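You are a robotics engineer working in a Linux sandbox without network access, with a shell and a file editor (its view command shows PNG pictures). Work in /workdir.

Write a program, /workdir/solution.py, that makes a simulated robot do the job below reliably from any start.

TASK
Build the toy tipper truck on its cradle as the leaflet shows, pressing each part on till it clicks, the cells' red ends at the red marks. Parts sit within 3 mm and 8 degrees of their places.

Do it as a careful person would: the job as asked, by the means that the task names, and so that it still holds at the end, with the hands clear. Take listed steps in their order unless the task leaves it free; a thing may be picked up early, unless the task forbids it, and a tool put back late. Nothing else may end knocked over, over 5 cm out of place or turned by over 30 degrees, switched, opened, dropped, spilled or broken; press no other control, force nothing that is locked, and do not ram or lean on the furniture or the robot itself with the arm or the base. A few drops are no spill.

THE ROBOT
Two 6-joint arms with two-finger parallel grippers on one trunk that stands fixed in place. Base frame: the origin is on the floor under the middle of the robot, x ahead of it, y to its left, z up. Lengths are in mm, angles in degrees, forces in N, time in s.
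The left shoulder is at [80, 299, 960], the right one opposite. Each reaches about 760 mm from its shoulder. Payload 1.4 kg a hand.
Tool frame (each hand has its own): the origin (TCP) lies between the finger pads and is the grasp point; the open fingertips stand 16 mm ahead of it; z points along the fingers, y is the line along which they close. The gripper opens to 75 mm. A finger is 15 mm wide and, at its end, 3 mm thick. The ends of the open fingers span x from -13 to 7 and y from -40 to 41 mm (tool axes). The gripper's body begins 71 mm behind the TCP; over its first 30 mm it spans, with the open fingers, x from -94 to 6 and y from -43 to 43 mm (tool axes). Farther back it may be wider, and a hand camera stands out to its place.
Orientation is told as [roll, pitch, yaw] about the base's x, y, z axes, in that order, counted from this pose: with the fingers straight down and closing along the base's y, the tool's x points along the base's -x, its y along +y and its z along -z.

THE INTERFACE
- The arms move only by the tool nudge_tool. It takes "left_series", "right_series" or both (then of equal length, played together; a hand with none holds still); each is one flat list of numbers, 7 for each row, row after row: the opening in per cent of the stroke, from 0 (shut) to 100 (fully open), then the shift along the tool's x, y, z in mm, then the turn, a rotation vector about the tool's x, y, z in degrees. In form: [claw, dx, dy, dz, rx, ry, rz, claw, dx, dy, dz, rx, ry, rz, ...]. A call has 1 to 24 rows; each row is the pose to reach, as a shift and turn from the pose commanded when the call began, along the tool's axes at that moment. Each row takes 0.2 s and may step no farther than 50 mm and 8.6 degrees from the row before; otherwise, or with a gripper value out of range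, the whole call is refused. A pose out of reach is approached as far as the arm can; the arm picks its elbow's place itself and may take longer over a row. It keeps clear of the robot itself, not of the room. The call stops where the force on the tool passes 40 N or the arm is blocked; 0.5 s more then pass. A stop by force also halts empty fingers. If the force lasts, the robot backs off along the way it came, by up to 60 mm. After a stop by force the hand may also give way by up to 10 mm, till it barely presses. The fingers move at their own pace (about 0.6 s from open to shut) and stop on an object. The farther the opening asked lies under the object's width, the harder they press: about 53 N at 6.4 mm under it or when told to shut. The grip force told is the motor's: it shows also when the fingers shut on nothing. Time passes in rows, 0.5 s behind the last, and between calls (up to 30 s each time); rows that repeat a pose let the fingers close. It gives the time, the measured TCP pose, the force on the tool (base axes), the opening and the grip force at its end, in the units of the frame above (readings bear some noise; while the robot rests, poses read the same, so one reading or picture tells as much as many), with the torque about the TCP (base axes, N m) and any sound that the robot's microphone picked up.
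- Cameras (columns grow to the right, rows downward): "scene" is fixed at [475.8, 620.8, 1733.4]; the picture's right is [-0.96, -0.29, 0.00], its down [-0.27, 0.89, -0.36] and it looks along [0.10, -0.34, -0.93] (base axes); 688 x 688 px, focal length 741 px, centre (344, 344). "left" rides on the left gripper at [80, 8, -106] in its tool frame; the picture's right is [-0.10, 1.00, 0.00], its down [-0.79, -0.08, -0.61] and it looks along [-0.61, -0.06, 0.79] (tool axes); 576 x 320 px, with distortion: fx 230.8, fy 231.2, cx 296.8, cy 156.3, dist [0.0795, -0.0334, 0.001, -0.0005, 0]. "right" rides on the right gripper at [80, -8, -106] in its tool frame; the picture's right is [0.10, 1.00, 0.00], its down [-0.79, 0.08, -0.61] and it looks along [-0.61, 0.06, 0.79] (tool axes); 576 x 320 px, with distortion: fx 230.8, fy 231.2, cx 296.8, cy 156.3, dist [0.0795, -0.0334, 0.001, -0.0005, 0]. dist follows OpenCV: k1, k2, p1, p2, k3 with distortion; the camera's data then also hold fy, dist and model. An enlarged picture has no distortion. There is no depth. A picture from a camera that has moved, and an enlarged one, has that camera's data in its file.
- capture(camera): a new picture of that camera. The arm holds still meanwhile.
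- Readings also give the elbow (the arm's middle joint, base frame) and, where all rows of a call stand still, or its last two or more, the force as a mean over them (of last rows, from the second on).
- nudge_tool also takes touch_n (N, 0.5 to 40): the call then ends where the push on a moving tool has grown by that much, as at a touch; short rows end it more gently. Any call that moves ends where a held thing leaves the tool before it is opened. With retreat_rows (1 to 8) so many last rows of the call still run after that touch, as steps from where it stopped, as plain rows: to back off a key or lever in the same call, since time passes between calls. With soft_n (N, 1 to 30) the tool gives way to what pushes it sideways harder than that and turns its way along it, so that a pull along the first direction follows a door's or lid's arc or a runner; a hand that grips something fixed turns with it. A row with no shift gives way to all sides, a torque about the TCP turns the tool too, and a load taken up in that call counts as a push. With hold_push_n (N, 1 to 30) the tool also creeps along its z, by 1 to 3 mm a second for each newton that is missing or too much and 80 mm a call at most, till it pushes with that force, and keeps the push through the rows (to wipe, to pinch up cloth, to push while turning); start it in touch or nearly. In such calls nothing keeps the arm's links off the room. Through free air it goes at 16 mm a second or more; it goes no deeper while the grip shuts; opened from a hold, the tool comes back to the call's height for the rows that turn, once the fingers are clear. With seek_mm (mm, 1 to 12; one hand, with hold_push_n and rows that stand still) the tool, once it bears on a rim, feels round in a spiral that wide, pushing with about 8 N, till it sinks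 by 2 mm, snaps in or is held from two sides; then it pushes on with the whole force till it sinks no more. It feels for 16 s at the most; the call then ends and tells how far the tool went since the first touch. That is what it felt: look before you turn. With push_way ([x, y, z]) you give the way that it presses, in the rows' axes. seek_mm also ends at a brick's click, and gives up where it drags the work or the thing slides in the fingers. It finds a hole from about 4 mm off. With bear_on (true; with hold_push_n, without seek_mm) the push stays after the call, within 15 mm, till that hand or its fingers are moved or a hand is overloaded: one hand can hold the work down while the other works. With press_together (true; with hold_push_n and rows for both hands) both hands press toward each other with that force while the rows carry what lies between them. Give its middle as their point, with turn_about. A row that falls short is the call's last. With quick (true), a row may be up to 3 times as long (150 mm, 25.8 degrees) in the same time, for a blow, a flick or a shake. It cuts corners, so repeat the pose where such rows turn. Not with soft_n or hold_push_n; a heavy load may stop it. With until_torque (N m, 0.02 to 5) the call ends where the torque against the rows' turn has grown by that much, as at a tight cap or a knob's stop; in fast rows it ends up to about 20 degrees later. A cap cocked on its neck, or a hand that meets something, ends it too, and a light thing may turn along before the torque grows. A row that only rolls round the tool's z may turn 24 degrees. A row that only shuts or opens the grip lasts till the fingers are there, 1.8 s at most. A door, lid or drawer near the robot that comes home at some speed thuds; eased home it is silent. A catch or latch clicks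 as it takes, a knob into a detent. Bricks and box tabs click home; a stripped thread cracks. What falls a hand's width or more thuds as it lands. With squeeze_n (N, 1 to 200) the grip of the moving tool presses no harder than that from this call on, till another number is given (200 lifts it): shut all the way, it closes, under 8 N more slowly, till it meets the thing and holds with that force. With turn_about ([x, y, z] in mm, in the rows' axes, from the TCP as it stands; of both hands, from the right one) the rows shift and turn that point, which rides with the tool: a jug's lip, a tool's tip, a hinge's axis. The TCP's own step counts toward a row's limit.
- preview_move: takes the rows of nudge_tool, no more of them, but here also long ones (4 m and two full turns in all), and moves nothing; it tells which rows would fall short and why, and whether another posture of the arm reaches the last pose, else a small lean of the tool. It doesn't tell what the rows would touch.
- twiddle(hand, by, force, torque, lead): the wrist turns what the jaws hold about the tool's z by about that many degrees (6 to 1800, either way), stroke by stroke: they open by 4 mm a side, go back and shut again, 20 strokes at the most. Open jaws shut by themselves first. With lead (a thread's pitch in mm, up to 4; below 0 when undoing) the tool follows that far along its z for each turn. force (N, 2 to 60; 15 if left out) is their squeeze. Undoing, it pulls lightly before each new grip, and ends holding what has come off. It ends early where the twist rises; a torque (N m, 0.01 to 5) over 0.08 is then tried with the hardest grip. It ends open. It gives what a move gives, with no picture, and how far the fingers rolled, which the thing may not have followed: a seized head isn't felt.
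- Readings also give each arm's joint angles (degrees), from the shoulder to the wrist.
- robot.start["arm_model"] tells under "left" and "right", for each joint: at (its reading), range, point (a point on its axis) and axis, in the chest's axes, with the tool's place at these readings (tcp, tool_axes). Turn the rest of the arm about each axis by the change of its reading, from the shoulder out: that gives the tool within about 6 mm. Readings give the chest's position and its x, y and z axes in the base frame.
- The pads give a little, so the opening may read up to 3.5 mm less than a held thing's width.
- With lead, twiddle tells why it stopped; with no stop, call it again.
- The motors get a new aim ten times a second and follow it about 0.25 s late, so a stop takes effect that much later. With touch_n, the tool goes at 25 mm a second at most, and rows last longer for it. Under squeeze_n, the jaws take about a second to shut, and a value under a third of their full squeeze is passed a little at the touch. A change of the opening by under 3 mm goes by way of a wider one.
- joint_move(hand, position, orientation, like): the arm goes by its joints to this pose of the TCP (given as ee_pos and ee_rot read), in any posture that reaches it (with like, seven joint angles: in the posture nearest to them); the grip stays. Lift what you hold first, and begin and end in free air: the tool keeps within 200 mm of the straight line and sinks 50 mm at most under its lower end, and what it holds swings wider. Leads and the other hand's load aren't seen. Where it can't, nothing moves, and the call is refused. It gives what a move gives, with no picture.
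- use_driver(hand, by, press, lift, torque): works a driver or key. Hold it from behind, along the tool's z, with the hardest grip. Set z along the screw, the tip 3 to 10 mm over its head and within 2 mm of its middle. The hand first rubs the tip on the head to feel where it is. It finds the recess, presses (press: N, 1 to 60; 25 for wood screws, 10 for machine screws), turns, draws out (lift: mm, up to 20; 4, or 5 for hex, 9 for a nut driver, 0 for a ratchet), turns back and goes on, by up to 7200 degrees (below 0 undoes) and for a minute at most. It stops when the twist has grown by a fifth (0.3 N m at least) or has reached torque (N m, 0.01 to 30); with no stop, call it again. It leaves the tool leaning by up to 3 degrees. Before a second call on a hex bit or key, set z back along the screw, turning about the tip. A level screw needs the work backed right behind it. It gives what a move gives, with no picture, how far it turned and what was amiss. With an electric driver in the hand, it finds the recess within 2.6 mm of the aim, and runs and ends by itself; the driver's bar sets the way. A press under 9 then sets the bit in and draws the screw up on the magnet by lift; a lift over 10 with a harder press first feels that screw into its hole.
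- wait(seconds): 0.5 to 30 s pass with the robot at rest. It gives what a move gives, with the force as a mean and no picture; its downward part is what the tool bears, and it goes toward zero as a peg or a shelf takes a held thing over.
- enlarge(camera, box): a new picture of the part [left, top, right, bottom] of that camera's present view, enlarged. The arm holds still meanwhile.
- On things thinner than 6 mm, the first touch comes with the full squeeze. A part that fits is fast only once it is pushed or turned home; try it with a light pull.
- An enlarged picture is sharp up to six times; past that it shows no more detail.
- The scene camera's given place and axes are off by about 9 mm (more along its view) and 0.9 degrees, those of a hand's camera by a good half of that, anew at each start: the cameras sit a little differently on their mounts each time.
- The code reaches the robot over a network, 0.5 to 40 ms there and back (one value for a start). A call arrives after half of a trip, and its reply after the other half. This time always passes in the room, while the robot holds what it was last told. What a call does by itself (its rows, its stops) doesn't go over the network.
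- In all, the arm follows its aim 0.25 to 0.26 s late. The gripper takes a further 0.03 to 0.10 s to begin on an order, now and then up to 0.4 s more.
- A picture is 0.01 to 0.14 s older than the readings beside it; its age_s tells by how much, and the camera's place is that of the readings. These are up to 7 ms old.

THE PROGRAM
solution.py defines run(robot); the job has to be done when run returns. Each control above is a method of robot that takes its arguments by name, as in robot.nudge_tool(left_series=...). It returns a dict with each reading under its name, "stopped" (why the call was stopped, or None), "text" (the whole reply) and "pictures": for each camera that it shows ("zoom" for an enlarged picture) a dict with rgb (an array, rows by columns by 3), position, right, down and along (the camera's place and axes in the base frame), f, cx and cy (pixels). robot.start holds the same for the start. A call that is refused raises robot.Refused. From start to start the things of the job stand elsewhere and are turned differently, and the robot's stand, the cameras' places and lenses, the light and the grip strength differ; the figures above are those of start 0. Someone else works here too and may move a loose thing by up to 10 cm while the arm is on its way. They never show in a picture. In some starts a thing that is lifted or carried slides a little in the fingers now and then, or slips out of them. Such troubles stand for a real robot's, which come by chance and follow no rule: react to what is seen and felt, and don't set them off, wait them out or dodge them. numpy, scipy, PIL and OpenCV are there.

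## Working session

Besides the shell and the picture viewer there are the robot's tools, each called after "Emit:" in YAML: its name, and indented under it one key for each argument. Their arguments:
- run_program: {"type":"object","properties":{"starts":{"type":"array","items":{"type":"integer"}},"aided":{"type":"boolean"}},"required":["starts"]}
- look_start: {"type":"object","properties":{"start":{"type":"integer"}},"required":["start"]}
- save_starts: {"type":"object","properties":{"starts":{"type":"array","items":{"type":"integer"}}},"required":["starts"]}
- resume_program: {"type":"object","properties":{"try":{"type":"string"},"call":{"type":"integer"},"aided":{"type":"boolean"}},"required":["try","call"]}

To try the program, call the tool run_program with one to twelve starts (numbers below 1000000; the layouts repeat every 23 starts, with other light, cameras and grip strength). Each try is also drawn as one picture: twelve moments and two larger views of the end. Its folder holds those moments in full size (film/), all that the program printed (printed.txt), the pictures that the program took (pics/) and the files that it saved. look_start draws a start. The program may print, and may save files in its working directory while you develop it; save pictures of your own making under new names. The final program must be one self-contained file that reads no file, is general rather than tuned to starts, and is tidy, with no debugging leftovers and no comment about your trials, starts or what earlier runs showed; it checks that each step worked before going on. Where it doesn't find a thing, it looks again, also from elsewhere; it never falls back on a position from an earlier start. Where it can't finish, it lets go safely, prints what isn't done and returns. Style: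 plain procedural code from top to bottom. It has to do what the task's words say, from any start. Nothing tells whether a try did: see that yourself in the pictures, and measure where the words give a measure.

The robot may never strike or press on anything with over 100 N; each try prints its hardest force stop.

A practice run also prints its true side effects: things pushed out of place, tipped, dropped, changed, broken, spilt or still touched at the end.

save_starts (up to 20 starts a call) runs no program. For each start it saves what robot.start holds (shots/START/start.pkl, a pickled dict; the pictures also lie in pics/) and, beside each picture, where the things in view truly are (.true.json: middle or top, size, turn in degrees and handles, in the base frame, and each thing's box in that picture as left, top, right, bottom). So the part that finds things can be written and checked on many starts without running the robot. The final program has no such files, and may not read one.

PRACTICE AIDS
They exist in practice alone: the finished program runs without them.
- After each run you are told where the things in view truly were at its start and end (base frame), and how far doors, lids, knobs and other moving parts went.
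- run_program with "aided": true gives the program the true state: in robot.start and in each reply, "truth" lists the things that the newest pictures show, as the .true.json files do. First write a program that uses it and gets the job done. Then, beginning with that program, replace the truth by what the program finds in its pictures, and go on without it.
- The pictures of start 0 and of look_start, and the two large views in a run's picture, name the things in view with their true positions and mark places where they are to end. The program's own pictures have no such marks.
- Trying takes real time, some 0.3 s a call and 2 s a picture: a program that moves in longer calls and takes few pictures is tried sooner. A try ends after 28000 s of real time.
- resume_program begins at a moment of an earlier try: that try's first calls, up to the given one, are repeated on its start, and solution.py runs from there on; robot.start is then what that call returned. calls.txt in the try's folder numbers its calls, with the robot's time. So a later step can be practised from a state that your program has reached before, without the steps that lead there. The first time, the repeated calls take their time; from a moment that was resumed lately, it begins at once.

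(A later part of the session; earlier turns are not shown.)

```bash
cd /workdir; ls; ls src dev runs; wc -l src/*; cat src/0_head.py src/1_shapes.py src/2_parts.py
```

```text
dev
mont.py
pics
runs
shots
solution.py
src
start0
v
dev:
base0.py
cal0.py
cams0.pkl
d1.py
dd.py
e1.py
e1x.py
e2.py
e3.py
f.pkl
geo.py
h0.pkl
h0.py
h1.pkl
h1.py
h10.pkl
h2.pkl
h2.py
h3.py
h4.py
h4a.txt
h4b.txt
h5.py
h6.py
j.pkl
j0.py
j1.py
j2.py
j3.py
j_old.pkl
kin0.py
lay.pkl
o1.py
o1.txt
o2.py
o3.py
pm.py
r1.py
t1.py

runs:
002_start0
003_start0
004_start0
005_start0
005_start1
005_start10
005_start11
005_start2
005_start6
006_start0
006_start1
006_start10
006_start2
007_start0
008_start0
009_start0

src:
0_head.py
1_shapes.py
2_parts.py
3_see.py
   69 src/0_head.py
   73 src/1_shapes.py
  101 src/2_parts.py
  232 src/3_see.py
  475 total
"""Builds the toy tipper truck on its cradle with the left arm.

Lengths are in mm and angles in degrees. Places are told in the cradle's frame: the origin lies on the
table under the cradle's middle, x points to the truck's front, y to the leaflet and z up.
"""
from types import SimpleNamespace

import cv2
import numpy as np
from scipy.spatial import ConvexHull, cKDTree
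from scipy.spatial.transform import Rotation

# ---------------------------------------------------------------- poses (4 x 4 matrices)


def shift(x=0.0, y=0.0, z=0.0):
    pose = np.eye(4)
    pose[:3, 3] = x, y, z
    return pose


def turn(x=0.0, y=0.0, z=0.0):
    pose = np.eye(4)
    pose[:3, :3] = Rotation.from_euler("xyz", [x, y, z], degrees=True).as_matrix()
    return pose


def from_axes(origin, *axes):
    pose = shift(*origin)
    pose[:3, :3] = Rotation.from_matrix(np.transpose(axes)).as_matrix()
    return pose


def from_six(six):
    """Pose from a shift and a rotation vector."""
    pose = shift(*six[:3])
    pose[:3, :3] = cv2.Rodrigues(np.radians(np.array(six[3:], float)))[0]
    return pose


def to_six(pose):
    return np.r_[pose[:3, 3], Rotation.from_matrix(pose[:3, :3]).as_rotvec(degrees=True)]


def inv(pose):
    return np.linalg.inv(pose)


def apply(pose, points):
    return np.asarray(points, float) @ pose[:3, :3].T + pose[:3, 3]


def gap(goal, pose):
    """The shift and the turn that take a pose to a goal, along the axes that both are told in."""
    return np.r_[(goal - pose)[:3, 3], to_six(goal @ inv(pose))[3:]]


def heading(pose):
    return np.degrees(np.arctan2(pose[1, 0], pose[0, 0]))


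def wrap(angle, period=360):
    return (angle + period / 2) % period - period / 2


def length(vector):
    return np.linalg.norm(vector, axis=-1)


# ---------------------------------------------------------------- shapes: lists of convex solids


def box(x0, x1, y0, y1, z0, z1, bevel=0.0):
    cuts = bevel * (1 - np.eye(3)) if bevel else np.zeros((1, 3))
    return np.array([(x, y, z) for a, b, c in cuts for x in (x0 + a, x1 - a)
                     for y in (y0 + b, y1 - b) for z in (z0 + c, z1 - c)], float)


def prism(axis, a0, a1, outline):
    """An outline in the two other coordinates, drawn out along an axis."""
    return np.array([np.insert(np.array(p, float), axis, a) for a in (a0, a1) for p in outline])


def round_bar(axis, centre, *rings):
    """A solid of revolution; each ring is (place along the axis, radius)."""
    angles = np.arange(20) * np.pi / 10
    circle = np.c_[np.cos(angles), np.sin(angles)] * 1.008
    return np.vstack([np.insert(centre + r * circle, axis, a, 1) for a, r in rings])


def mirrored(*solids, by=(1, -1, 1)):
    return list(solids) + [s * by for s in solids]


def shape(solids):
    """Edges with the normals of their two faces, and the bounding planes of each solid."""
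    ends, normals, planes, first = [], [], [], 0
    for points in solids:
        hull = ConvexHull(points)
        for face, neighbours in enumerate(hull.neighbors):
            for corner, other in enumerate(neighbours):
                pair = hull.equations[[face, other], :3]
                if face < other and pair[0] @ pair[1] < 0.9999:
                    ends.append(np.delete(hull.simplices[face], corner) + first)
                    normals.append(pair)
        planes.append(np.unique(hull.equations.round(4), axis=0))
        first += len(points)
    return SimpleNamespace(solids=solids, corners=np.vstack(solids), ends=np.array(ends),
                           normals=np.array(normals), planes=planes)


def edge_points(form, eye, spacing):
    """Points on the creases and outlines that face the eye, and the directions of their edges."""
    a, b = form.corners[form.ends.T]
    front = np.einsum("eki,ei->ek", form.normals, eye - a) > 0
    crease = np.einsum("ei,ei->e", form.normals[:, 0], form.normals[:, 1]) < 0.9
    shown = np.flatnonzero((front[:, 0] != front[:, 1]) | (crease & front[:, 0]))
    span = length(np.cross(b - a, eye - a)) / length(eye - (a + b) / 2) ** 2
    count = np.minimum(span[shown] / spacing + shown * 0.618 % 1, 200).astype(int)
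    edges = np.repeat(shown, count)
    order = np.arange(len(edges)) - np.repeat(np.cumsum(count) - count, count)
    along = (b - a)[edges]
    return a[edges] + along * ((order + 0.5) / np.repeat(count, count))[:, None], along / length(along)[:, None]


def hidden(points, eye, form):
    """Which points a shape hides from the eye, all in the shape's frame."""
    result = np.zeros(len(points), bool)
    rays = eye - points
    for solid, planes in zip(form.solids, form.planes):
        middle = solid.mean(0)
        near = length(np.cross(rays, middle - points)) < length(solid - middle).max() * length(rays)
        near = np.flatnonzero(near & ~result)
        depth = points[near] @ planes[:, :3].T + planes[:, 3] + 0.08
        rate = rays[near] @ planes[:, :3].T
        cross = -depth / np.where(abs(rate) < 1e-9, 1e-9, rate)
        enter = np.where(rate <= -1e-9, cross, 0).max(1, initial=0)
        leave = np.where(rate > -1e-9, cross, 1).min(1, initial=1)
        result[near] = enter < leave
    return result


# ---------------------------------------------------------------- the things of the job


def cradle_solids():
    end_lip = prism(1, -20.2, 20.2, [(90.6, 40), (90.6, 43), (92.6, 46), (97, 46), (97, 40)])
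    side_lip = prism(0, -30, 30, [(27.2, 40), (27.2, 43.3), (29.2, 46.3), (33, 46.3), (33, 40)])
    block = box(-97.3, 97.3, -25.9, 25.9, -2, 40.2, 1.5)
    block[:, 2] = block[:, 2].clip(0)
    return ([block] + mirrored(end_lip, box(97.3, 118.8, -12, 12, 0, 2.5), by=(-1, 1, 1))
            + mirrored(side_lip, box(-30, 30, 25, 33, 0, 40)))


def chassis_solids():
    def wall(x0, x1, lead0, lead1):
        return prism(1, 22.6, 25.6, [(x0, 3), (x0, 17.4 - 1.8 * lead0), (x0 + lead0, 17.5),
                                     (x1 - lead1, 17.5), (x1, 17.4 - 1.8 * lead1), (x1, 3)])

    def post(x, y, top):
        return [round_bar(2, (x, y), (3, 3.5), (top, 3.5)), round_bar(2, (x, y), (top, 2), (top + 3, 2), (top + 4, 1))]

    solids = [box(-90, 90, -25.6, 25.6, 0, 3), box(90, 96, -29.5, 29.5, 8, 16, 1)]
    solids += mirrored(box(87, 90, -22.6, 22.6, 3, 17.5), by=(-1, 1, 1))
    solids += mirrored(wall(-90, -64, 0, 2.5), wall(-60, -44, 2.5, 0), wall(42, 58, 0, 2.5), wall(62, 90, 2.5, 0),
                       box(-44, 42, 22.6, 25.6, 3, 11.3), box(-64, -60, 22.6, 25.6, 3, 7.8),
                       box(58, 62, 22.6, 25.6, 3, 7.8), box(-10, 31, 7.3, 13.9, 3, 11), *post(-23.6, 19, 30))
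    solids += post(-82.3, 0, 30) + post(46, 0, 19) + post(80, 0, 19)
    return solids + [box(-18.5, -15.5, -21, 21, 3, 20.6), box(36.5, 39.5, -21, 21, 3, 20.6)]


def axle_solids():
    return [box(-8, 8, -15, 15, 0, 14, 1), round_bar(1, (0, 7), (-40, 1.5), (40, 1.5))]


def gearbox_solids():
    motor = round_bar(0, (0, 13.5), (10, 9.5), (34.6, 9.5))
    motor[:, 2] = motor[:, 2].clip(6.5, 20.5)
    return [box(-12.8, 10.2, -13, 13, 0, 23, 1.2), box(10.2, 24, -11.7, 11.7, 0, 3.3), motor,
            round_bar(1, (0, 7), (-13.4, 4), (13.4, 4)), round_bar(1, (0, 7), (-40, 1.5), (40, 1.5))]


def cell_solids():
    return [round_bar(0, (0, 0), (-24.4, 7), (12.7, 7)), round_bar(0, (0, 0), (12.7, 7), (24.4, 7))]


def cover_solids():
    return [box(-28.8, 28.8, -26.8, 26.8, 18.3, 20.3)] + mirrored(box(-28.8, 28.8, 23.5, 26.8, 4.5, 18.3))


def wheel_solids():
    return [round_bar(1, (0, 0), (-7.85, 21.8), (7.85, 21.8)), round_bar(1, (0, 0), (-7.95, 13), (7.95, 13))]


def cab_solids():
    body = prism(1, -26, 26, [(-24, 6.4), (-24, 50.4), (15.5, 50.4), (23, 25.5), (23, 6.4)])
    window = prism(1, 26, 26.2, [(-17, 29.6), (-17, 45.4), (11.8, 45.4), (17, 29.6)])
    peg = round_bar(2, (-5, 0), (50.4, 2.3), (54.5, 2.3), (55.5, 1.3))
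    return [body, peg] + mirrored(window, box(-24, 23, 23.2, 26, 0, 6.4))


def bed_solids():
    side = prism(1, 26, 29, [(-61, 9.2), (-61, 25.8), (42, 41.8), (61, 41.8), (61, 9.2)])
    return [box(-61, 61, -29, 29, 7, 9.2), box(58, 61, -26, 26, 9.2, 41.8),
            box(-61, -58, -26, 26, 9.2, 25.8)] + mirrored(side)


def beacon_solids():
    return [round_bar(2, (0, 0), (0, 8), (11.3, 8), (16.2, 6.5))]


def kind(solids, spots, rest=0.0, period=360):
    """spots: coloured points seen from above, the first one over the origin. rest: the origin's height
    as the thing lies ready. period: the turn about z after which it looks the same."""
    form = shape(solids)
    return SimpleNamespace(form=form, spots=spots, rest=rest, period=period,
                           low=form.corners.min(0), high=form.corners.max(0))


def patch(colour, xs, ys, z):
    return [(colour, (x, y, z)) for x in xs for y in ys]


KINDS = dict(
    cradle=kind(cradle_solids(), patch("cream", (0, -85, 85), (0, -18, 18), 40), period=180),
    chassis=kind(chassis_solids(), patch("black", (0, -78, -45, 70), (0, -16, 16), 10)
                 + patch("light", (93,), (-22, -8, 8, 22), 16)),
    axle=kind(axle_solids(), patch("light", (0, -4, 4), (0, -10, 10), 14), period=180),
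    gearbox=kind(gearbox_solids(), patch("black", (0, -7), (0, -7, 7), 23) + patch("light", (16, 22), (-2, 2), 20)),
    cell=kind(cell_solids(), patch("green", (0, -10, -18), (0,), 4) + patch("red", (17, 20), (0,), 4), rest=12.5),
    cover=kind(cover_solids(), patch("white", (0, -23, 23), (0, -21, 21), 20), period=180),
    wheel=kind(wheel_solids(), patch("black", (0,), (0, -3, 3), 21) + patch("black", (-14, 14), (-3, 3), 16),
               rest=27.5, period=180),
    cab=kind(cab_solids(), patch("yellow", (0, -18, 10), (0, -20, 20), 50) + patch("black", (18,), (-12, 0, 12), 40)),
    bed=kind(bed_solids(), patch("red", (0, -50, 50), (0, -20, 20), 22)),
    beacon=kind(beacon_solids(), patch("orange", (0, -4, 4), (0, -4, 4), 12), period=1),
)

# Ranges of hue, saturation and value.
COLOURS = dict(cream=(25, 95, 0.1, 0.6, 0.4, 1), yellow=(32, 62, 0.55, 1, 0.3, 1), orange=(8, 38, 0.5, 1, 0.35, 1),
               red=(-25, 14, 0.4, 1, 0.2, 1), green=(95, 175, 0.25, 1, 0.12, 1), white=(-60, 300, 0, 0.25, 0.55, 1),
               light=(-60, 300, 0, 0.35, 0.3, 1), black=(-60, 300, 0, 0.5, 0, 0.3))
```

```bash
cd /workdir; cat src/3_see.py; cat dev/d1.py
```

```text
# ---------------------------------------------------------------- fitting shapes to pictures

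BINS = 12


def find_edges(rgb):
    """Sub-pixel edge points of a picture, the angles of their normals and their strengths."""
    image = cv2.GaussianBlur(rgb.astype(np.float32), (0, 0), 1.0)
    gx, gy = (cv2.Sobel(image, -1, dx, 1 - dx) / 8 for dx in (1, 0))
    xx, xy, yy = (cv2.GaussianBlur(m.mean(2), (0, 0), 0.6) for m in (gx * gx, gx * gy, gy * gy))
    angle = np.arctan2(2 * xy, xx - yy) / 2
    strength = np.sqrt(np.hypot(xx - yy, 2 * xy))
    floor = np.maximum(2.2 * np.percentile(strength, 40), 0.5 + 0.007 * image.mean(2))
    rows, cols = np.indices(strength.shape, np.float32)
    nx, ny = np.cos(angle), np.sin(angle)
    ahead, behind = (cv2.remap(strength, cols + s * nx, rows + s * ny, cv2.INTER_LINEAR) for s in (1, -1))
    ridge = (strength > floor) & (strength > ahead) & (strength >= behind)
    ridge[:2] = ridge[-2:] = ridge[:, :2] = ridge[:, -2:] = False
    off = (ahead - behind)[ridge] / (2 * (2 * strength - ahead - behind)[ridge])
    places = np.c_[cols[ridge] + off * nx[ridge], rows[ridge] + off * ny[ridge]] + 0.5
    return places, angle[ridge], (strength / floor)[ridge]


def edge_keys(pixels, angles):
    return np.c_[pixels, 4 * np.cos(2 * angles), 4 * np.sin(2 * angles)]


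def make_view(picture):
    places, angles, strengths = find_edges(picture["rgb"])
    return SimpleNamespace(rgb=picture["rgb"], size=np.array(picture["rgb"].shape[1::-1]), f=picture["f"],
                           centre=np.array([picture["cx"], picture["cy"]]),
                           pose=from_axes(*(picture[k] for k in ("position", "right", "down", "along"))),
                           places=places, angles=angles, strengths=strengths,
                           tree=cKDTree(edge_keys(places, angles)), blockers=[], maps={})


def project(view, points):
    local = apply(inv(view.pose), points)
    return view.centre + view.f * local[..., :2] / np.maximum(local[..., 2:], 1)


def cells_of(view, pixels):
    """Rows and columns of pixels; those outside the picture fall on its rim."""
    return tuple(pixels[..., k].clip(0, view.size[k] - 1).astype(int) for k in (1, 0))


def colour_map(view, colour):
    if colour not in view.maps:
        hsv = cv2.cvtColor(cv2.GaussianBlur(view.rgb.astype(np.float32) / 255, (0, 0), 0.8), cv2.COLOR_RGB2HSV)
        hsv[..., 0] = (hsv[..., 0] + 60) % 360 - 60
        mask = ((hsv >= COLOURS[colour][::2]) & (hsv <= np.add(COLOURS[colour][1::2], 0.001))).all(2)
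        mask[[0, -1]] = mask[:, [0, -1]] = False
        view.maps[colour] = mask
    return view.maps[colour]


def edge_map(view, width):
    """For each direction, how much nearer each pixel is to such an edge than its surroundings are."""
    if width not in view.maps:
        layers = []
        for k in range(BINS):
            near = abs(wrap(view.angles - k * np.pi / BINS, np.pi)) < 0.27
            layer = 0
            for least in (1, 3):
                free = np.ones(view.rgb.shape[:2], np.uint8)
                free[cells_of(view, view.places[near & (view.strengths > least)])] = 0
                distance = np.minimum(cv2.distanceTransform(free, cv2.DIST_L2, 3), 10 * width)
                layer = layer + np.exp(-0.5 * (distance / width) ** 2) / 2
            layer -= 0.7 * cv2.blur(layer, (int(8 * width) + 9,) * 2)
            layer[[0, -1]] = layer[:, [0, -1]] = 0
            layers.append(layer)
        view.maps[width] = np.array(layers)
    return view.maps[width]


def in_sight(view, points, blockers):
    """The numbers of the points that lie in the picture and behind none of the blockers."""
    pixels = project(view, points)
    keep = np.flatnonzero(((pixels > 3) & (pixels < view.size - 3)).all(1))
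    for form, place in blockers:
        keep = keep[~hidden(apply(inv(place), points[keep]), apply(inv(place), view.pose[:3, 3]), form)]
    return keep


def visible_edges(form, pose, view):
    """Points about 4 pixels apart on the edges that a view shows, and their directions (shape's frame)."""
    points, along = edge_points(form, apply(inv(pose), view.pose[:3, 3]), 4 / view.f)
    keep = in_sight(view, apply(pose, points), view.blockers + [(form, pose)])
    return points[keep], along[keep]


def image_edges(view, points, along):
    """Pixels of edge points and the angles of their edges' normals in the picture."""
    pixels = project(view, points)
    tangent = project(view, points + 0.1 * along) - pixels
    return pixels, np.arctan2(tangent[..., 0], -tangent[..., 1])


def match_edges(view, pixels, angles):
    """For each edge point: its normal, the miss along it to the nearest like edge of the picture, and how
    far off that edge is. An edge of the picture counts only for the nearest of two that run side by side."""
    normals = np.c_[np.cos(angles), np.sin(angles)]
    keys = edge_keys(pixels, angles)
    apart, index = view.tree.query(keys)
    miss = ((view.places[index] - pixels) * normals).sum(1)
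    hits = pixels + normals * miss[:, None]
    rivals = cKDTree(keys).query(edge_keys(hits, angles), k=4)[1].clip(0, len(keys) - 1)
    offset = hits[:, None] - pixels[rivals]
    across = abs((offset * normals[rivals]).sum(2))
    beside = (length(offset) ** 2 - across ** 2 < 7) & (abs(np.cos(angles[rivals] - angles[:, None])) > 0.95)
    taken = (beside & (across + 0.3 < abs(miss)[:, None])).any(1)
    return normals, miss, np.where(taken, 99, apart)


def pixel_rates(view, place, state, points):
    pixels = project(view, apply(place(state), points))
    return np.stack([(project(view, apply(place(state + 0.01 * e), points)) - pixels) / 0.01
                     for e in np.eye(len(state))], -1)


def direction_bins(angles):
    return np.rint(angles * BINS / np.pi).astype(int) % BINS


def search(form, place, count, views):
    """The best states of a swarm that narrows down on maps of the pictures' edges."""
    rng, start, seen = np.random.default_rng(0), np.zeros(count), []
    pose = place(start)
    for view in views:
        points, along = visible_edges(form, pose, view)
        some = rng.permutation(len(points))[:350]
        pixels, angles = image_edges(view, apply(pose, points[some]), along[some] @ pose[:3, :3].T)
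        seen.append((view, pixels, pixel_rates(view, place, start, points[some]), direction_bins(angles)))
    rates = np.vstack([s[2] for s in seen]).reshape(-1, count)
    if len(rates) < 20:
        return []
    sensitivity = rates.T @ rates / len(rates)
    swarm = rng.normal(size=(3000, count)) * 1.2
    for width in [w for w in (8, 5, 3) if w ** 2 < np.trace(sensitivity)] + [2, 1.3]:
        score = -1.5 * (swarm ** 2).sum(1)
        for view, pixels, rate, bins in seen:
            moved = pixels + (swarm @ rate.reshape(-1, count).T).reshape(len(swarm), -1, 2)
            score += edge_map(view, width)[(bins, *cells_of(view, moved))].sum(1)
        best = swarm[np.argsort(-score)[:100]]
        spread = np.linalg.cholesky(np.linalg.inv(sensitivity / (0.5 * width) ** 2 + 4 * np.eye(count)))
        swarm = np.vstack([best, np.repeat(best, 12, 0) + rng.normal(size=(1200, count)) @ spread.T])
    chosen = []
    for state in best:
        if all((state - other) @ sensitivity @ (state - other) > 4 for other in chosen):
            chosen.append(state)
    return chosen[:3]


def refine(form, place, state, views):
    """Least squares on the distances to the pictures' edges."""
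    for widths in ((2.5, 2, 1.5, 1.2), (1.2, 1, 0.8, 0.8, 0.8)):
        seen = [(view, *visible_edges(form, place(state), view)) for view in views]
        for width in widths:
            information, pull, found, pose = np.eye(len(state)), -state, np.zeros(0), place(state)
            for view, points, along in (s for s in seen if len(s[1]) > 4):
                pixels, angles = image_edges(view, apply(pose, points), along @ pose[:3, :3].T)
                normals, miss, apart = match_edges(view, pixels, angles)
                rates = np.einsum("ni,nik->nk", normals, pixel_rates(view, place, state, points))
                scale = view.f / length(apply(pose, points) - view.pose[:3, 3])
                width_here = width * np.maximum(1, 0.4 * scale)
                fits = (apart < 2 + 2 * width_here) / (1 + (miss / width_here) ** 2) ** 2
                weight = fits / (0.6 + (0.6 * scale) ** 2)
                information += (rates.T * weight) @ rates
                pull = pull + rates.T @ (weight * miss)
                found = np.r_[found, fits * (apart < 2 + width_here)]
            state = state + np.linalg.solve(information, pull)
    return SimpleNamespace(pose=place(state), state=state, information=information, count=len(found),
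                           share=(found.sum() - 0.5 * state @ state) / max(len(found), 30))


def fit(form, pose, views, spread, pivot=None):
    """Fit a shape to pictures. spread: how far it may be off along and about the pivot's axes,
    as six figures or as the columns of a matrix. The result's share tells how much of its edges is there."""
    pivot = pose if pivot is None else pivot
    axes = spread if np.ndim(spread) == 2 else np.diag(spread)[:, np.array(spread) > 0]
    rest = inv(pivot) @ pose

    def place(state):
        return pivot @ from_six(axes @ state) @ rest

    starts = [np.zeros(axes.shape[1])] + search(form, place, axes.shape[1], views)
    return max((refine(form, place, state, views) for state in starts), key=lambda result: result.share)


def colour_share(view, name, pose):
    """How many of a thing's coloured spots show, less how much of its main colour lies all round it."""
    colours, points = zip(*KINDS[name].spots)
    pixels = project(view, apply(pose, points))
    shown = [colour_map(view, colours[k])[cells_of(view, pixels[k])]
             for k in in_sight(view, apply(pose, points), view.blockers)]
    outline = cv2.convexHull(project(view, apply(pose, KINDS[name].form.corners)).astype(np.float32))[:, 0]
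    outward = outline - outline.mean(0)
    around = outline + outward / length(outward)[:, None] * 5 * view.f / length((pose - view.pose)[:3, 3])
    return np.sum(shown) / max(len(shown), 1) - 0.7 * colour_map(view, colours[0])[cells_of(view, around)].mean()


def detect(view, name, places, count=1):
    """The likeliest poses of a kind of thing that rests on the table near any of these places, with scores."""
    thing = KINDS[name]
    colours, spots = zip(*thing.spots)
    places = places + [0, 0, thing.rest]
    places = places[colour_map(view, colours[0])[cells_of(view, project(view, places + spots[0]))]]
    above = np.array([0.01, 0.01, 2000.0])
    points, along = edge_points(thing.form, above, 0.0005)
    some = np.random.default_rng(0).permutation(np.flatnonzero(~hidden(points, above, thing.form)))[:90]
    rated = []
    for angle in np.arange(0, thing.period, 7.5):
        turned = turn(z=angle)
        shown = np.mean([colour_map(view, colour)[cells_of(view, project(view, places + spot))]
                         for colour, spot in zip(colours, apply(turned, spots))], 0)
        likely = shown > 0.62
        pixels, angles = image_edges(view, places[likely, None] + apply(turned, points[some]), apply(turned, along[some]))
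        score = edge_map(view, 2)[(direction_bins(angles), *cells_of(view, pixels))].mean(1) + 0.5 * shown[likely]
        rated.append(np.c_[score, places[likely], np.full(len(score), angle)])
    rated, results = np.vstack(rated), []
    while len(rated) and len(results) < 5 + 2 * count:
        best = rated[rated[:, 0].argmax()]
        rated = rated[(length(rated[:, 1:3] - best[1:3]) > 14) | (abs(wrap(rated[:, 4] - best[4], thing.period)) > 50)]
        result = fit(thing.form, shift(*best[1:4]) @ turn(z=best[4]), [view], (3, 3, 0, 0, 0, 5 * (thing.period > 1)))
        results.append((result.share + colour_share(view, name, result.pose), result.pose))
    chosen = []
    for score, pose in sorted(results, key=lambda result: -result[0]):
        if all(length((pose - other)[:2, 3]) > 13 for _, other in chosen):
            chosen.append((score, pose))
    return chosen


import sys,pickle,json,time,glob
exec(''.join(open(f'/workdir/src/{n}.py').read() for n in('0_head','1_shapes','2_parts','3_see')))
np.set_printoptions(suppress=True,precision=1,linewidth=250)
WB=shift(601,175.8,748)@turn(z=-135)
for s in eval(sys.argv[1]):
    if s<0: T,P=pickle.load(open(f'/workdir/runs/005_start{-s-1}/data.pkl','rb'));p=dict(P)['scene']
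    else: p=pickle.load(open(f'/workdir/shots/{s}/start.pkl','rb'))['pictures']['scene'];T=json.load(open(f'/workdir/shots/{s}/pics/000_scene.true.json'))['things']
    t=time.time();v=make_view(p)
    g=np.mgrid[150:900:3,-400:900:3,748:749].reshape(3,-1).T*1.;g=g[length(g[:,:2]-[60,300])<800]
    c=detect(v,'cradle',g);W=c[0][1]
    if abs(wrap(heading(W)+135))>90:W=W@turn(z=180)
    v.pose=inv(W)@v.pose;g=apply(inv(W),g);g=g[g[:,1]<60];o=f"{s} cr {c[0][0]:.2f}/{c[1][0] if len(c)>1 else 0:.2f} {gap(W,WB)[[0,1,5]]}"
    for n in list(KINDS)[1:]:
        k=dict(wheel=4,cell=2).get(n,1);r=detect(v,n,g,k);tr=[x for x in T if x['name'].endswith(n)]
        o+=f' |{n[:3]} '
        for sc,pose in r[:k]:
            cen=apply(pose,(KINDS[n].low+KINDS[n].high)/2)
            e=min([(length((apply(inv(WB),x['centre'])-cen)[:2]),abs(wrap(x['yaw']+135-heading(pose),KINDS[n].period))) for x in tr],default=(-1,0))
            o+=f"{sc:.2f}"+(f"!{e[0]:.0f},{e[1]:.0f}" if e[0]>8 or e[1]>6 or e[0]<0 else '')+' '
        o+=f"/{r[k][0]:.2f}" if len(r)>k else ''
    print(o,f'{time.time()-t:.0f}s',flush=True)
```

View /workdir/start0/pics/000_scene.png

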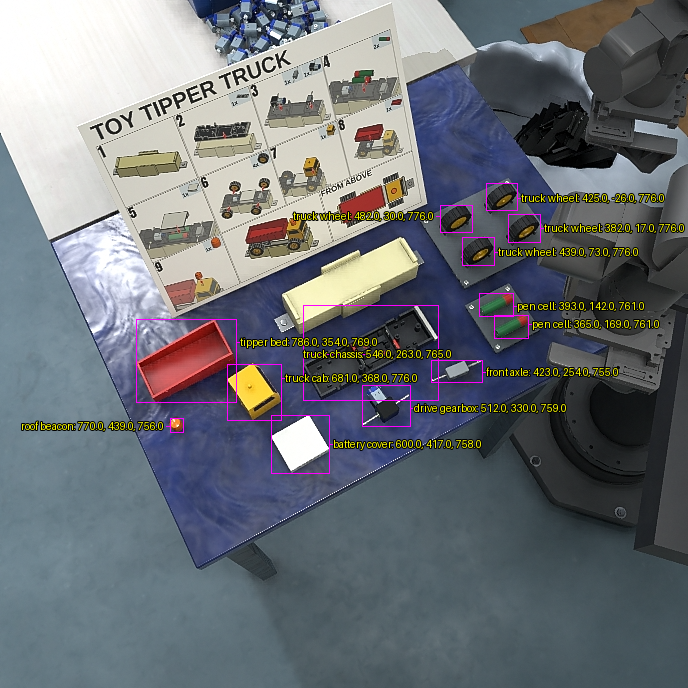

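```bash
cd /workdir/dev; cat e1.py; echo ------; cat e3.py; echo -----; cat h3.py; echo ----; cat dd.py
```

```text
import pickle
JOINTS=[0,1,3,4,5,6]
PLAY=np.array([.25,1.1,.6,.45,.35,.4])
def forward(model,q):
    pose=np.eye(4);points=[];axes=[]
    for k,angle in zip(JOINTS,q):
        point,axis=np.array(model['point'][k],float),np.array(model['axis'][k],float)
        axis/=np.linalg.norm(axis)
        points.append(apply(pose,point));axes.append(pose[:3,:3]@axis)
        t=np.eye(4);t[:3,:3]=cv2.Rodrigues(axis*np.radians(angle-model['at'][k]))[0];t[:3,3]=point-t[:3,:3]@point
        pose=pose@t
    pose=pose@model['tool']
    return shift(z=960)@pose,np.vstack([np.radians(np.cross(axes,pose[:3,3]-points).T),np.transpose(axes)])
def gap(goal,pose): return np.r_[(goal-pose)[:3,3],to_six(goal@inv(pose))[3:]]
def solve(model,goal,q):
    w=np.array([1,1,1,3,3,3.]);lim=np.array(model['range'])[JOINTS]
    for _ in range(60):
        pose,J=forward(model,q);e=gap(goal,pose)*w
        if np.linalg.norm(e)<.01:break
        J=J*w[:,None];d=np.linalg.solve(J.T@J+.003*np.eye(6),J.T@e);q=np.clip(q+d*min(1,15/abs(d).max()),*lim.T)
    return q
def run(robot):
    np.set_printoptions(suppress=True,precision=2,linewidth=200)
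    m=dict(robot.start['arm_model']['left']);m['tool']=shift(*m['tcp']);m['tool'][:3,:3]=Rotation.from_matrix(np.array(m['tool_axes']).T).as_matrix()
    WB=shift(601,175.3,748)@turn(z=-135);log=[]
    def rd(r): return solve(m,shift(*r['left_ee_pos'])@turn(*r['left_ee_rot'])@turn(y=180),np.array(r['left_joint angles'])[JOINTS])
    S=dict(q=rd(robot.start),claw=0);S['c']=S['q'].copy();S['z']=np.zeros(6)
    def send(path,tag,**kw):
        b=inv(forward(m,S['c'])[0]);rows=[[S['claw'],*to_six(b@forward(m,c)[0])] for c in path]
        r=robot.nudge_tool(left_series=[float(x) for row in rows for x in row],**kw)
        q=rd(r);dq=q-S['q'];dc=path[-1]-S['c'];S['z']=np.clip(S['z']+(dc-dq)/PLAY,-1,1)
        log.append((tag,path[-1],q,{k:v for k,v in r.items() if k!='pictures'}));S['q']=q;S['c']=path[-1];return r
    def P(x,y,z,yaw,t): return shift(*apply(WB,[x,y,z]))@turn(0,-t,yaw)@turn(y=180)
    def go(goal,tag='go'):
        a=forward(m,S['c'])[0];d=to_six(inv(a)@goal);n=int(max(np.linalg.norm(d[:3])/35,np.linalg.norm(d[3:])/7))+1;c=S['c'];path=[]
        for k in range(1,n+1): c=solve(m,a@from_six(d*k/n),c);path.append(c)
        return send(path,tag)
    def fine(goal,tag,n=2):
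        qg=solve(m,goal,S['q']);dq=qg-S['q'];s=np.where(abs(dq)>.03,np.sign(dq),S['z']);c0=S['c']+PLAY*(s-S['z'])
        send([c0+dq*k/n for k in range(1,n+1)],tag);print(tag,gap(goal,forward(m,S['q'])[0]),'lag',S['q']-S['c'])
    go(P(40,-60,190,-20,15));go(P(0,0,110,45,35))
    rng=np.random.default_rng(0)
    for k in range(8):
        g=P(*(np.array([0,0,110])+rng.normal(size=3)*[12,12,3,3,1,1,20,20][k]),45,35)
        for i in range(3): fine(g,f'fine{k}')
    q0=S['c'].copy()
    for j in range(6):
        for d in [2]+[.15]*4+[-PLAY[j]*.4]*9+[PLAY[j]*.4]*9:
            c=S['c'].copy();c[j]+=d;send([c],f'step{j}')
        send([q0],'back')
    for _ in range(3):
        r=robot.wait(seconds=3);log.append(('wait',S['c'],rd(r),{k:v for k,v in r.items() if k!='pictures'}))
    go(P(0,0,75,45,35));q=solve(m,P(0,0,55,45,35),S['c'])
    for z in (60,50,45,40,35,30,25,20,10,0,-10):
        r=go(P(0,0,z,45,35),'press');print(z,apply(inv(WB),r['left_ee_pos']),r['left_wrist_force'],r['left_wrist_torque'],S['q']-S['c'],r['stopped'])
        if r['stopped'] or r['left_wrist_force'][2]>25:break
    print(r['text'])
    go(P(0,0,110,45,35))
    pickle.dump((log,m),open('data.pkl','wb'))
------
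import pickle
JOINTS=[0,1,3,4,5,6]
PLAY=np.array([.25,1.1,.6,.45,.35,.4])
def forward(model,q):
    pose=np.eye(4);points=[];axes=[]
    for k,angle in zip(JOINTS,q):
        point,axis=np.array(model['point'][k],float),np.array(model['axis'][k],float)
        axis/=np.linalg.norm(axis)
        points.append(apply(pose,point));axes.append(pose[:3,:3]@axis)
        t=np.eye(4);t[:3,:3]=cv2.Rodrigues(axis*np.radians(angle-model['at'][k]))[0];t[:3,3]=point-t[:3,:3]@point
        pose=pose@t
    pose=pose@model['tool']
    return shift(z=960)@pose,np.vstack([np.radians(np.cross(axes,pose[:3,3]-points).T),np.transpose(axes)])
def gap(goal,pose): return np.r_[(goal-pose)[:3,3],to_six(goal@inv(pose))[3:]]
def solve(model,goal,q):
    w=np.array([1,1,1,3,3,3.]);lim=np.array(model['range'])[JOINTS]
    for _ in range(60):
        pose,J=forward(model,q);e=gap(goal,pose)*w
        if np.linalg.norm(e)<.01:break
        J=J*w[:,None];d=np.linalg.solve(J.T@J+.003*np.eye(6),J.T@e);q=np.clip(q+d*min(1,15/abs(d).max()),*lim.T)
    return q
def run(robot):
    np.set_printoptions(suppress=True,precision=2,linewidth=200)
    m=dict(robot.start['arm_model']['left']);m['tool']=shift(*m['tcp']);m['tool'][:3,:3]=Rotation.from_matrix(np.array(m['tool_axes']).T).as_matrix()
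    WB=shift(601,175.3,748)@turn(z=-135);log=[]
    def rd(r): return solve(m,shift(*r['left_ee_pos'])@turn(*r['left_ee_rot'])@turn(y=180),np.array(r['left_joint angles'])[JOINTS])
    S=dict(q=rd(robot.start),claw=0);S['c']=S['q'].copy();S['z']=np.zeros(6)
    def send(path,tag,**kw):
        b=inv(forward(m,S['c'])[0]);rows=[[S['claw'],*to_six(b@forward(m,c)[0])] for c in path]
        r=robot.nudge_tool(left_series=[float(x) for row in rows for x in row],**kw)
        q=rd(r);dq=q-S['q'];dc=path[-1]-S['c'];S['z']=np.clip(S['z']+(dc-dq)/PLAY,-1,1)
        log.append((tag,path[-1],q,{k:v for k,v in r.items() if k!='pictures'}));S['q']=q;S['c']=path[-1];return r
    def P(x,y,z,yaw,t): return shift(*apply(WB,[x,y,z]))@turn(0,-t,yaw)@turn(y=180)
    def go(goal,tag='go'):
        a=forward(m,S['c'])[0];d=to_six(inv(a)@goal);n=int(max(np.linalg.norm(d[:3])/35,np.linalg.norm(d[3:])/7))+1;c=S['c'];path=[]
        for k in range(1,n+1): c=solve(m,a@from_six(d*k/n),c);path.append(c)
        return send(path,tag)
    def fine(goal,tag,n=2):
        qg=solve(m,goal,S['q']);dq=qg-S['q'];s=np.where(abs(dq)>.03,np.sign(dq),S['z']);c0=S['c']+PLAY*(s-S['z'])
        send([c0+dq*k/n for k in range(1,n+1)],tag);print(tag,gap(goal,forward(m,S['q'])[0]),'lag',S['q']-S['c'])
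    go(P(40,-60,190,-20,15));go(P(0,0,110,45,35))

    for tilt,x in((70,-127),(55,-127)):
        go(P(-40,-20,170,45,50));go(P(x,0,150,45,tilt));go(P(x,0,125,45,tilt))
        for z in range(115,30,-7):
            r=go(P(x,0,z,45,tilt),'press');T=inv(WB)@forward(m,S['q'])[0];print(tilt,z,T[:3,3],apply(T,[70.3+3,12.5,-99]),r['left_wrist_force'],r['left_wrist_torque'],r['stopped'])
            if r['stopped'] or T[2,3]-z>24:break
        robot.enlarge(camera='scene',box=[230,170,480,420])
        go(P(x,0,150,45,tilt))
-----
from dd import *
from pm import *
import sys,os
np.set_printoptions(suppress=True,precision=2,linewidth=200)
Q0=PD(n0=3.5,f0=-6,i0=-1.5,o0=1.5,zt=16, z1=-12,n1=3.7,f1=-32,i1=-0.3,o1=6.3, z2=-50,n2=3.85,f2=-65,i2=2,o2=22,zf=16)
def finger(p):
    ring=lambda z,n,f,i,o:[(n,i,z),(n,o,z),(f,i,z),(f,min(o,i+3),z)]
    r0=[(p.n0,p.i0,p.zt),(p.n0,p.o0,p.zt),(p.f0,p.i0,p.zf),(p.f0,p.i0+2.5,p.zf)];r1=ring(p.z1,p.n1,p.f1,p.i1,p.o1);r2=ring(p.z2,p.n2,p.f2,p.i2,p.o2)
    return [np.array(r0+r1,float),np.array(r1+r2,float)]
def fingers(p,w):
    return mirrored(*[s+[0,w/2,0] for s in finger(p)])
def own(px,nr,m):
    an=np.arctan2(nr[:,1],nr[:,0]);o=np.c_[4*np.cos(2*an),4*np.sin(2*an)];hit=px+nr*m[:,None]
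    d,i=cKDTree(np.c_[px,2*o]).query(np.c_[hit,2*o],k=4,distance_upper_bound=12);i=np.minimum(i,len(px)-1)
    dv=hit[:,None]-px[i];dn=abs((dv*nr[i]).sum(2));dt=np.sqrt(np.maximum((dv**2).sum(2)-dn**2,0));dn[(dt>2.6)|~np.isfinite(d)|(abs((nr[i]*nr[:,None]).sum(2))<.95)]=99
    return abs(m)<=dn.min(1)+.3
def tool(r): return shift(*r['left_ee_pos'])@turn(*r['left_ee_rot'])@turn(y=180)
if __name__=='__main__':
    P=PD(Q0);V={};cam={};giv={}
    for s in (0,1,2,10):
        log,st=pickle.load(open(f'/workdir/runs/006_start{s}/data.pkl','rb'));V[s]=[]
        for k in range(6):
            v=make_view(log[k][1]['pictures']['zoom']);X=inv(tool(log[k][2]))@v['pose'];V[s].append((v,log[k][2]['left_width']))
            if k==0: giv[s]=X
        v,w=V[s][0];v['pose']=giv[s];f=shape(fingers(P,w))
        pose,sh=fit(f,np.eye(4),[v],(7,5,7,.4,.4,.4));cam[s]=inv(pose)@giv[s];print(s,to_six(pose),sh)
    names=list(P);NP=len(names)
    for width in [4]*5+[3]*5+[2]*6+[1]*8:
        N=NP+6*len(V);H=np.zeros((N,N));g=np.zeros(N);tot=[]
        for si,s in enumerate(V):
            ci=NP+6*si
            e=to_six(giv[s]@inv(cam[s]));pr=np.array([.001,.001,.001,30,30,30]);H[range(ci,ci+6),range(ci,ci+6)]+=pr;g[ci:ci+6]+=pr*e
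            for v,w in V[s]:
                v['pose']=cam[s];F=shape(fingers(P,w));p,a,(e,sh)=visible_edges(F,np.eye(4),v,2)
                ok=(abs(a[:,2])>.4)|(p[:,2]>12);p,a,e,sh=p[ok],a[ok],e[ok],sh[ok]
                px,nr=image_edges(v,np.eye(4),p,a);m,ap=nearest_edges(v,px,nr);wt=(ap<2+2*width)/(1+(m/width)**2)**2*own(px,nr,m);tot.append(wt.mean())
                G=np.stack([((project(v,p+.01*x)-px)*nr).sum(1)/.01 for x in np.eye(3)],1)
                cols=list(range(ci,ci+6));J=[-G,-np.cross(p,G)*np.pi/180];en=F['ends'][e]
                for j,nm in enumerate(names):
                    Q=PD(P);Q[nm]+=1e-3;x=(np.vstack(fingers(Q,w))-F['corners'])/1e-3
                    cols.append(j);J.append(((x[en[:,0]]*(1-sh[:,None])+x[en[:,1]]*sh[:,None])*G).sum(1)[:,None])
                J=np.hstack(J);H[np.ix_(cols,cols)]+=(J.T*wt)@J;g[cols]+=J.T@(wt*m)
        H+=np.eye(N)*.5
        for nm in('zt','n0'):j=names.index(nm);H[j,j]+=1e9
        d=np.linalg.solve(H,g)
        for j,nm in enumerate(names):P[nm]+=d[j]
        for si,s in enumerate(V): cam[s]=from_six(d[NP+6*si:NP+6*si+6])@cam[s]
    print(np.mean(tot),' '.join(f'{k}={v:.2f}' for k,v in P.items()))
    for s in V: print(s,cam[s][:3,3],cam[s][:3,3]-giv[s][:3,3],to_six(giv[s]@inv(cam[s]))[3:])
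    pickle.dump((dict(P),cam,giv),open('f.pkl','wb'))
    ims=[]
    for s,k in((0,1),(0,3),(2,5),(10,3)):
        v,w=V[s][k];ims.append(overlay(v,[(shape(fingers(P,w)),np.eye(4))],gamma=.5,scale=2)[:400,200:950])
    save('a',ims,2)
----
import pickle,numpy as np,cv2
def load(s,run='005'):
    T,P=pickle.load(open(f'/workdir/runs/{run}_start{s}/data.pkl','rb'))
    return {t['name'].split()[-1]:t for t in T},dict(P)
def save(name,ims,cols,scale=1,gamma=1):
    ims=[cv2.resize(np.ascontiguousarray(i),None,fx=scale,fy=scale,interpolation=cv2.INTER_CUBIC if scale>1 else cv2.INTER_AREA) if scale!=1 else i for i in ims]
    h=max(i.shape[0] for i in ims);w=max(i.shape[1] for i in ims);rows=-(-len(ims)//cols)
    M=np.zeros((h*rows,w*cols,3),np.uint8)
    for k,i in enumerate(ims): M[k//cols*h:k//cols*h+i.shape[0],k%cols*w:k%cols*w+i.shape[1]]=i
    if gamma!=1: M=(255*(M/255.)**gamma).astype(np.uint8)
    cv2.imwrite('/workdir/v/'+name+'.png',M[...,::-1])
def Rz(a):
    a=np.radians(a);return np.array([[np.cos(a),-np.sin(a),0],[np.sin(a),np.cos(a),0],[0,0,1]])
def ortho(pic,cam,org,ax,ay,xr,yr,k,grid=10,gamma=1):
    R,t=cam
    xs=np.arange(xr[0],xr[1],1/k);ys=np.arange(yr[1],yr[0],-1/k)
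    X,Y=np.meshgrid(xs,ys);P=np.array(org)+X[...,None]*ax+Y[...,None]*ay
    v=(P-t)@R
    im=cv2.remap(pic['rgb'],(v[...,0]/v[...,2]*pic['f']+pic['cx']-.5).astype('f4'),(v[...,1]/v[...,2]*pic['f']+pic['cy']-.5).astype('f4'),cv2.INTER_CUBIC)
    im=(255*(im/255.)**gamma).astype(np.uint8);o=im.copy()
    for x in range(int(np.ceil(xr[0]/grid))*grid,int(xr[1]),grid):
        i=int(round((x-xr[0])*k));cv2.line(o,(i,0),(i,im.shape[0]),(0,255,0),1);cv2.putText(im,str(x),(i-10,12),0,0.4,(255,255,0),1)
    for y in range(int(np.ceil(yr[0]/grid))*grid,int(yr[1]),grid):
        i=int(round((yr[1]-y)*k));cv2.line(o,(0,i),(im.shape[1],i),(0,255,0),1);cv2.putText(im,str(y),(0,i+4),0,0.4,(255,255,0),1)
    return cv2.addWeighted(im,0.8,o,0.2,0)
def overlay(view,items,gamma=0.7,scale=1,gap=3):
    import geo
    im=(255*(view['rgb']/255.)**gamma).astype(np.uint8)
    im=cv2.resize(im,None,fx=scale,fy=scale,interpolation=cv2.INTER_CUBIC)
    for form,pose in items:
        p,a,_=geo.visible_edges(form,pose,view,gap)
        if not len(p): continue
        px,n=geo.image_edges(view,pose,p,a);m,ap=geo.nearest_edges(view,px,n)
        for q,ok in zip(px*scale,(abs(m)<1)&(ap<2.5)):
            x,y=int(q[0]),int(q[1]);im[y:y+1+(scale>1.2),x:x+1+(scale>1.2)]=(0,255,0) if ok else (255,0,255)
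    return im
```

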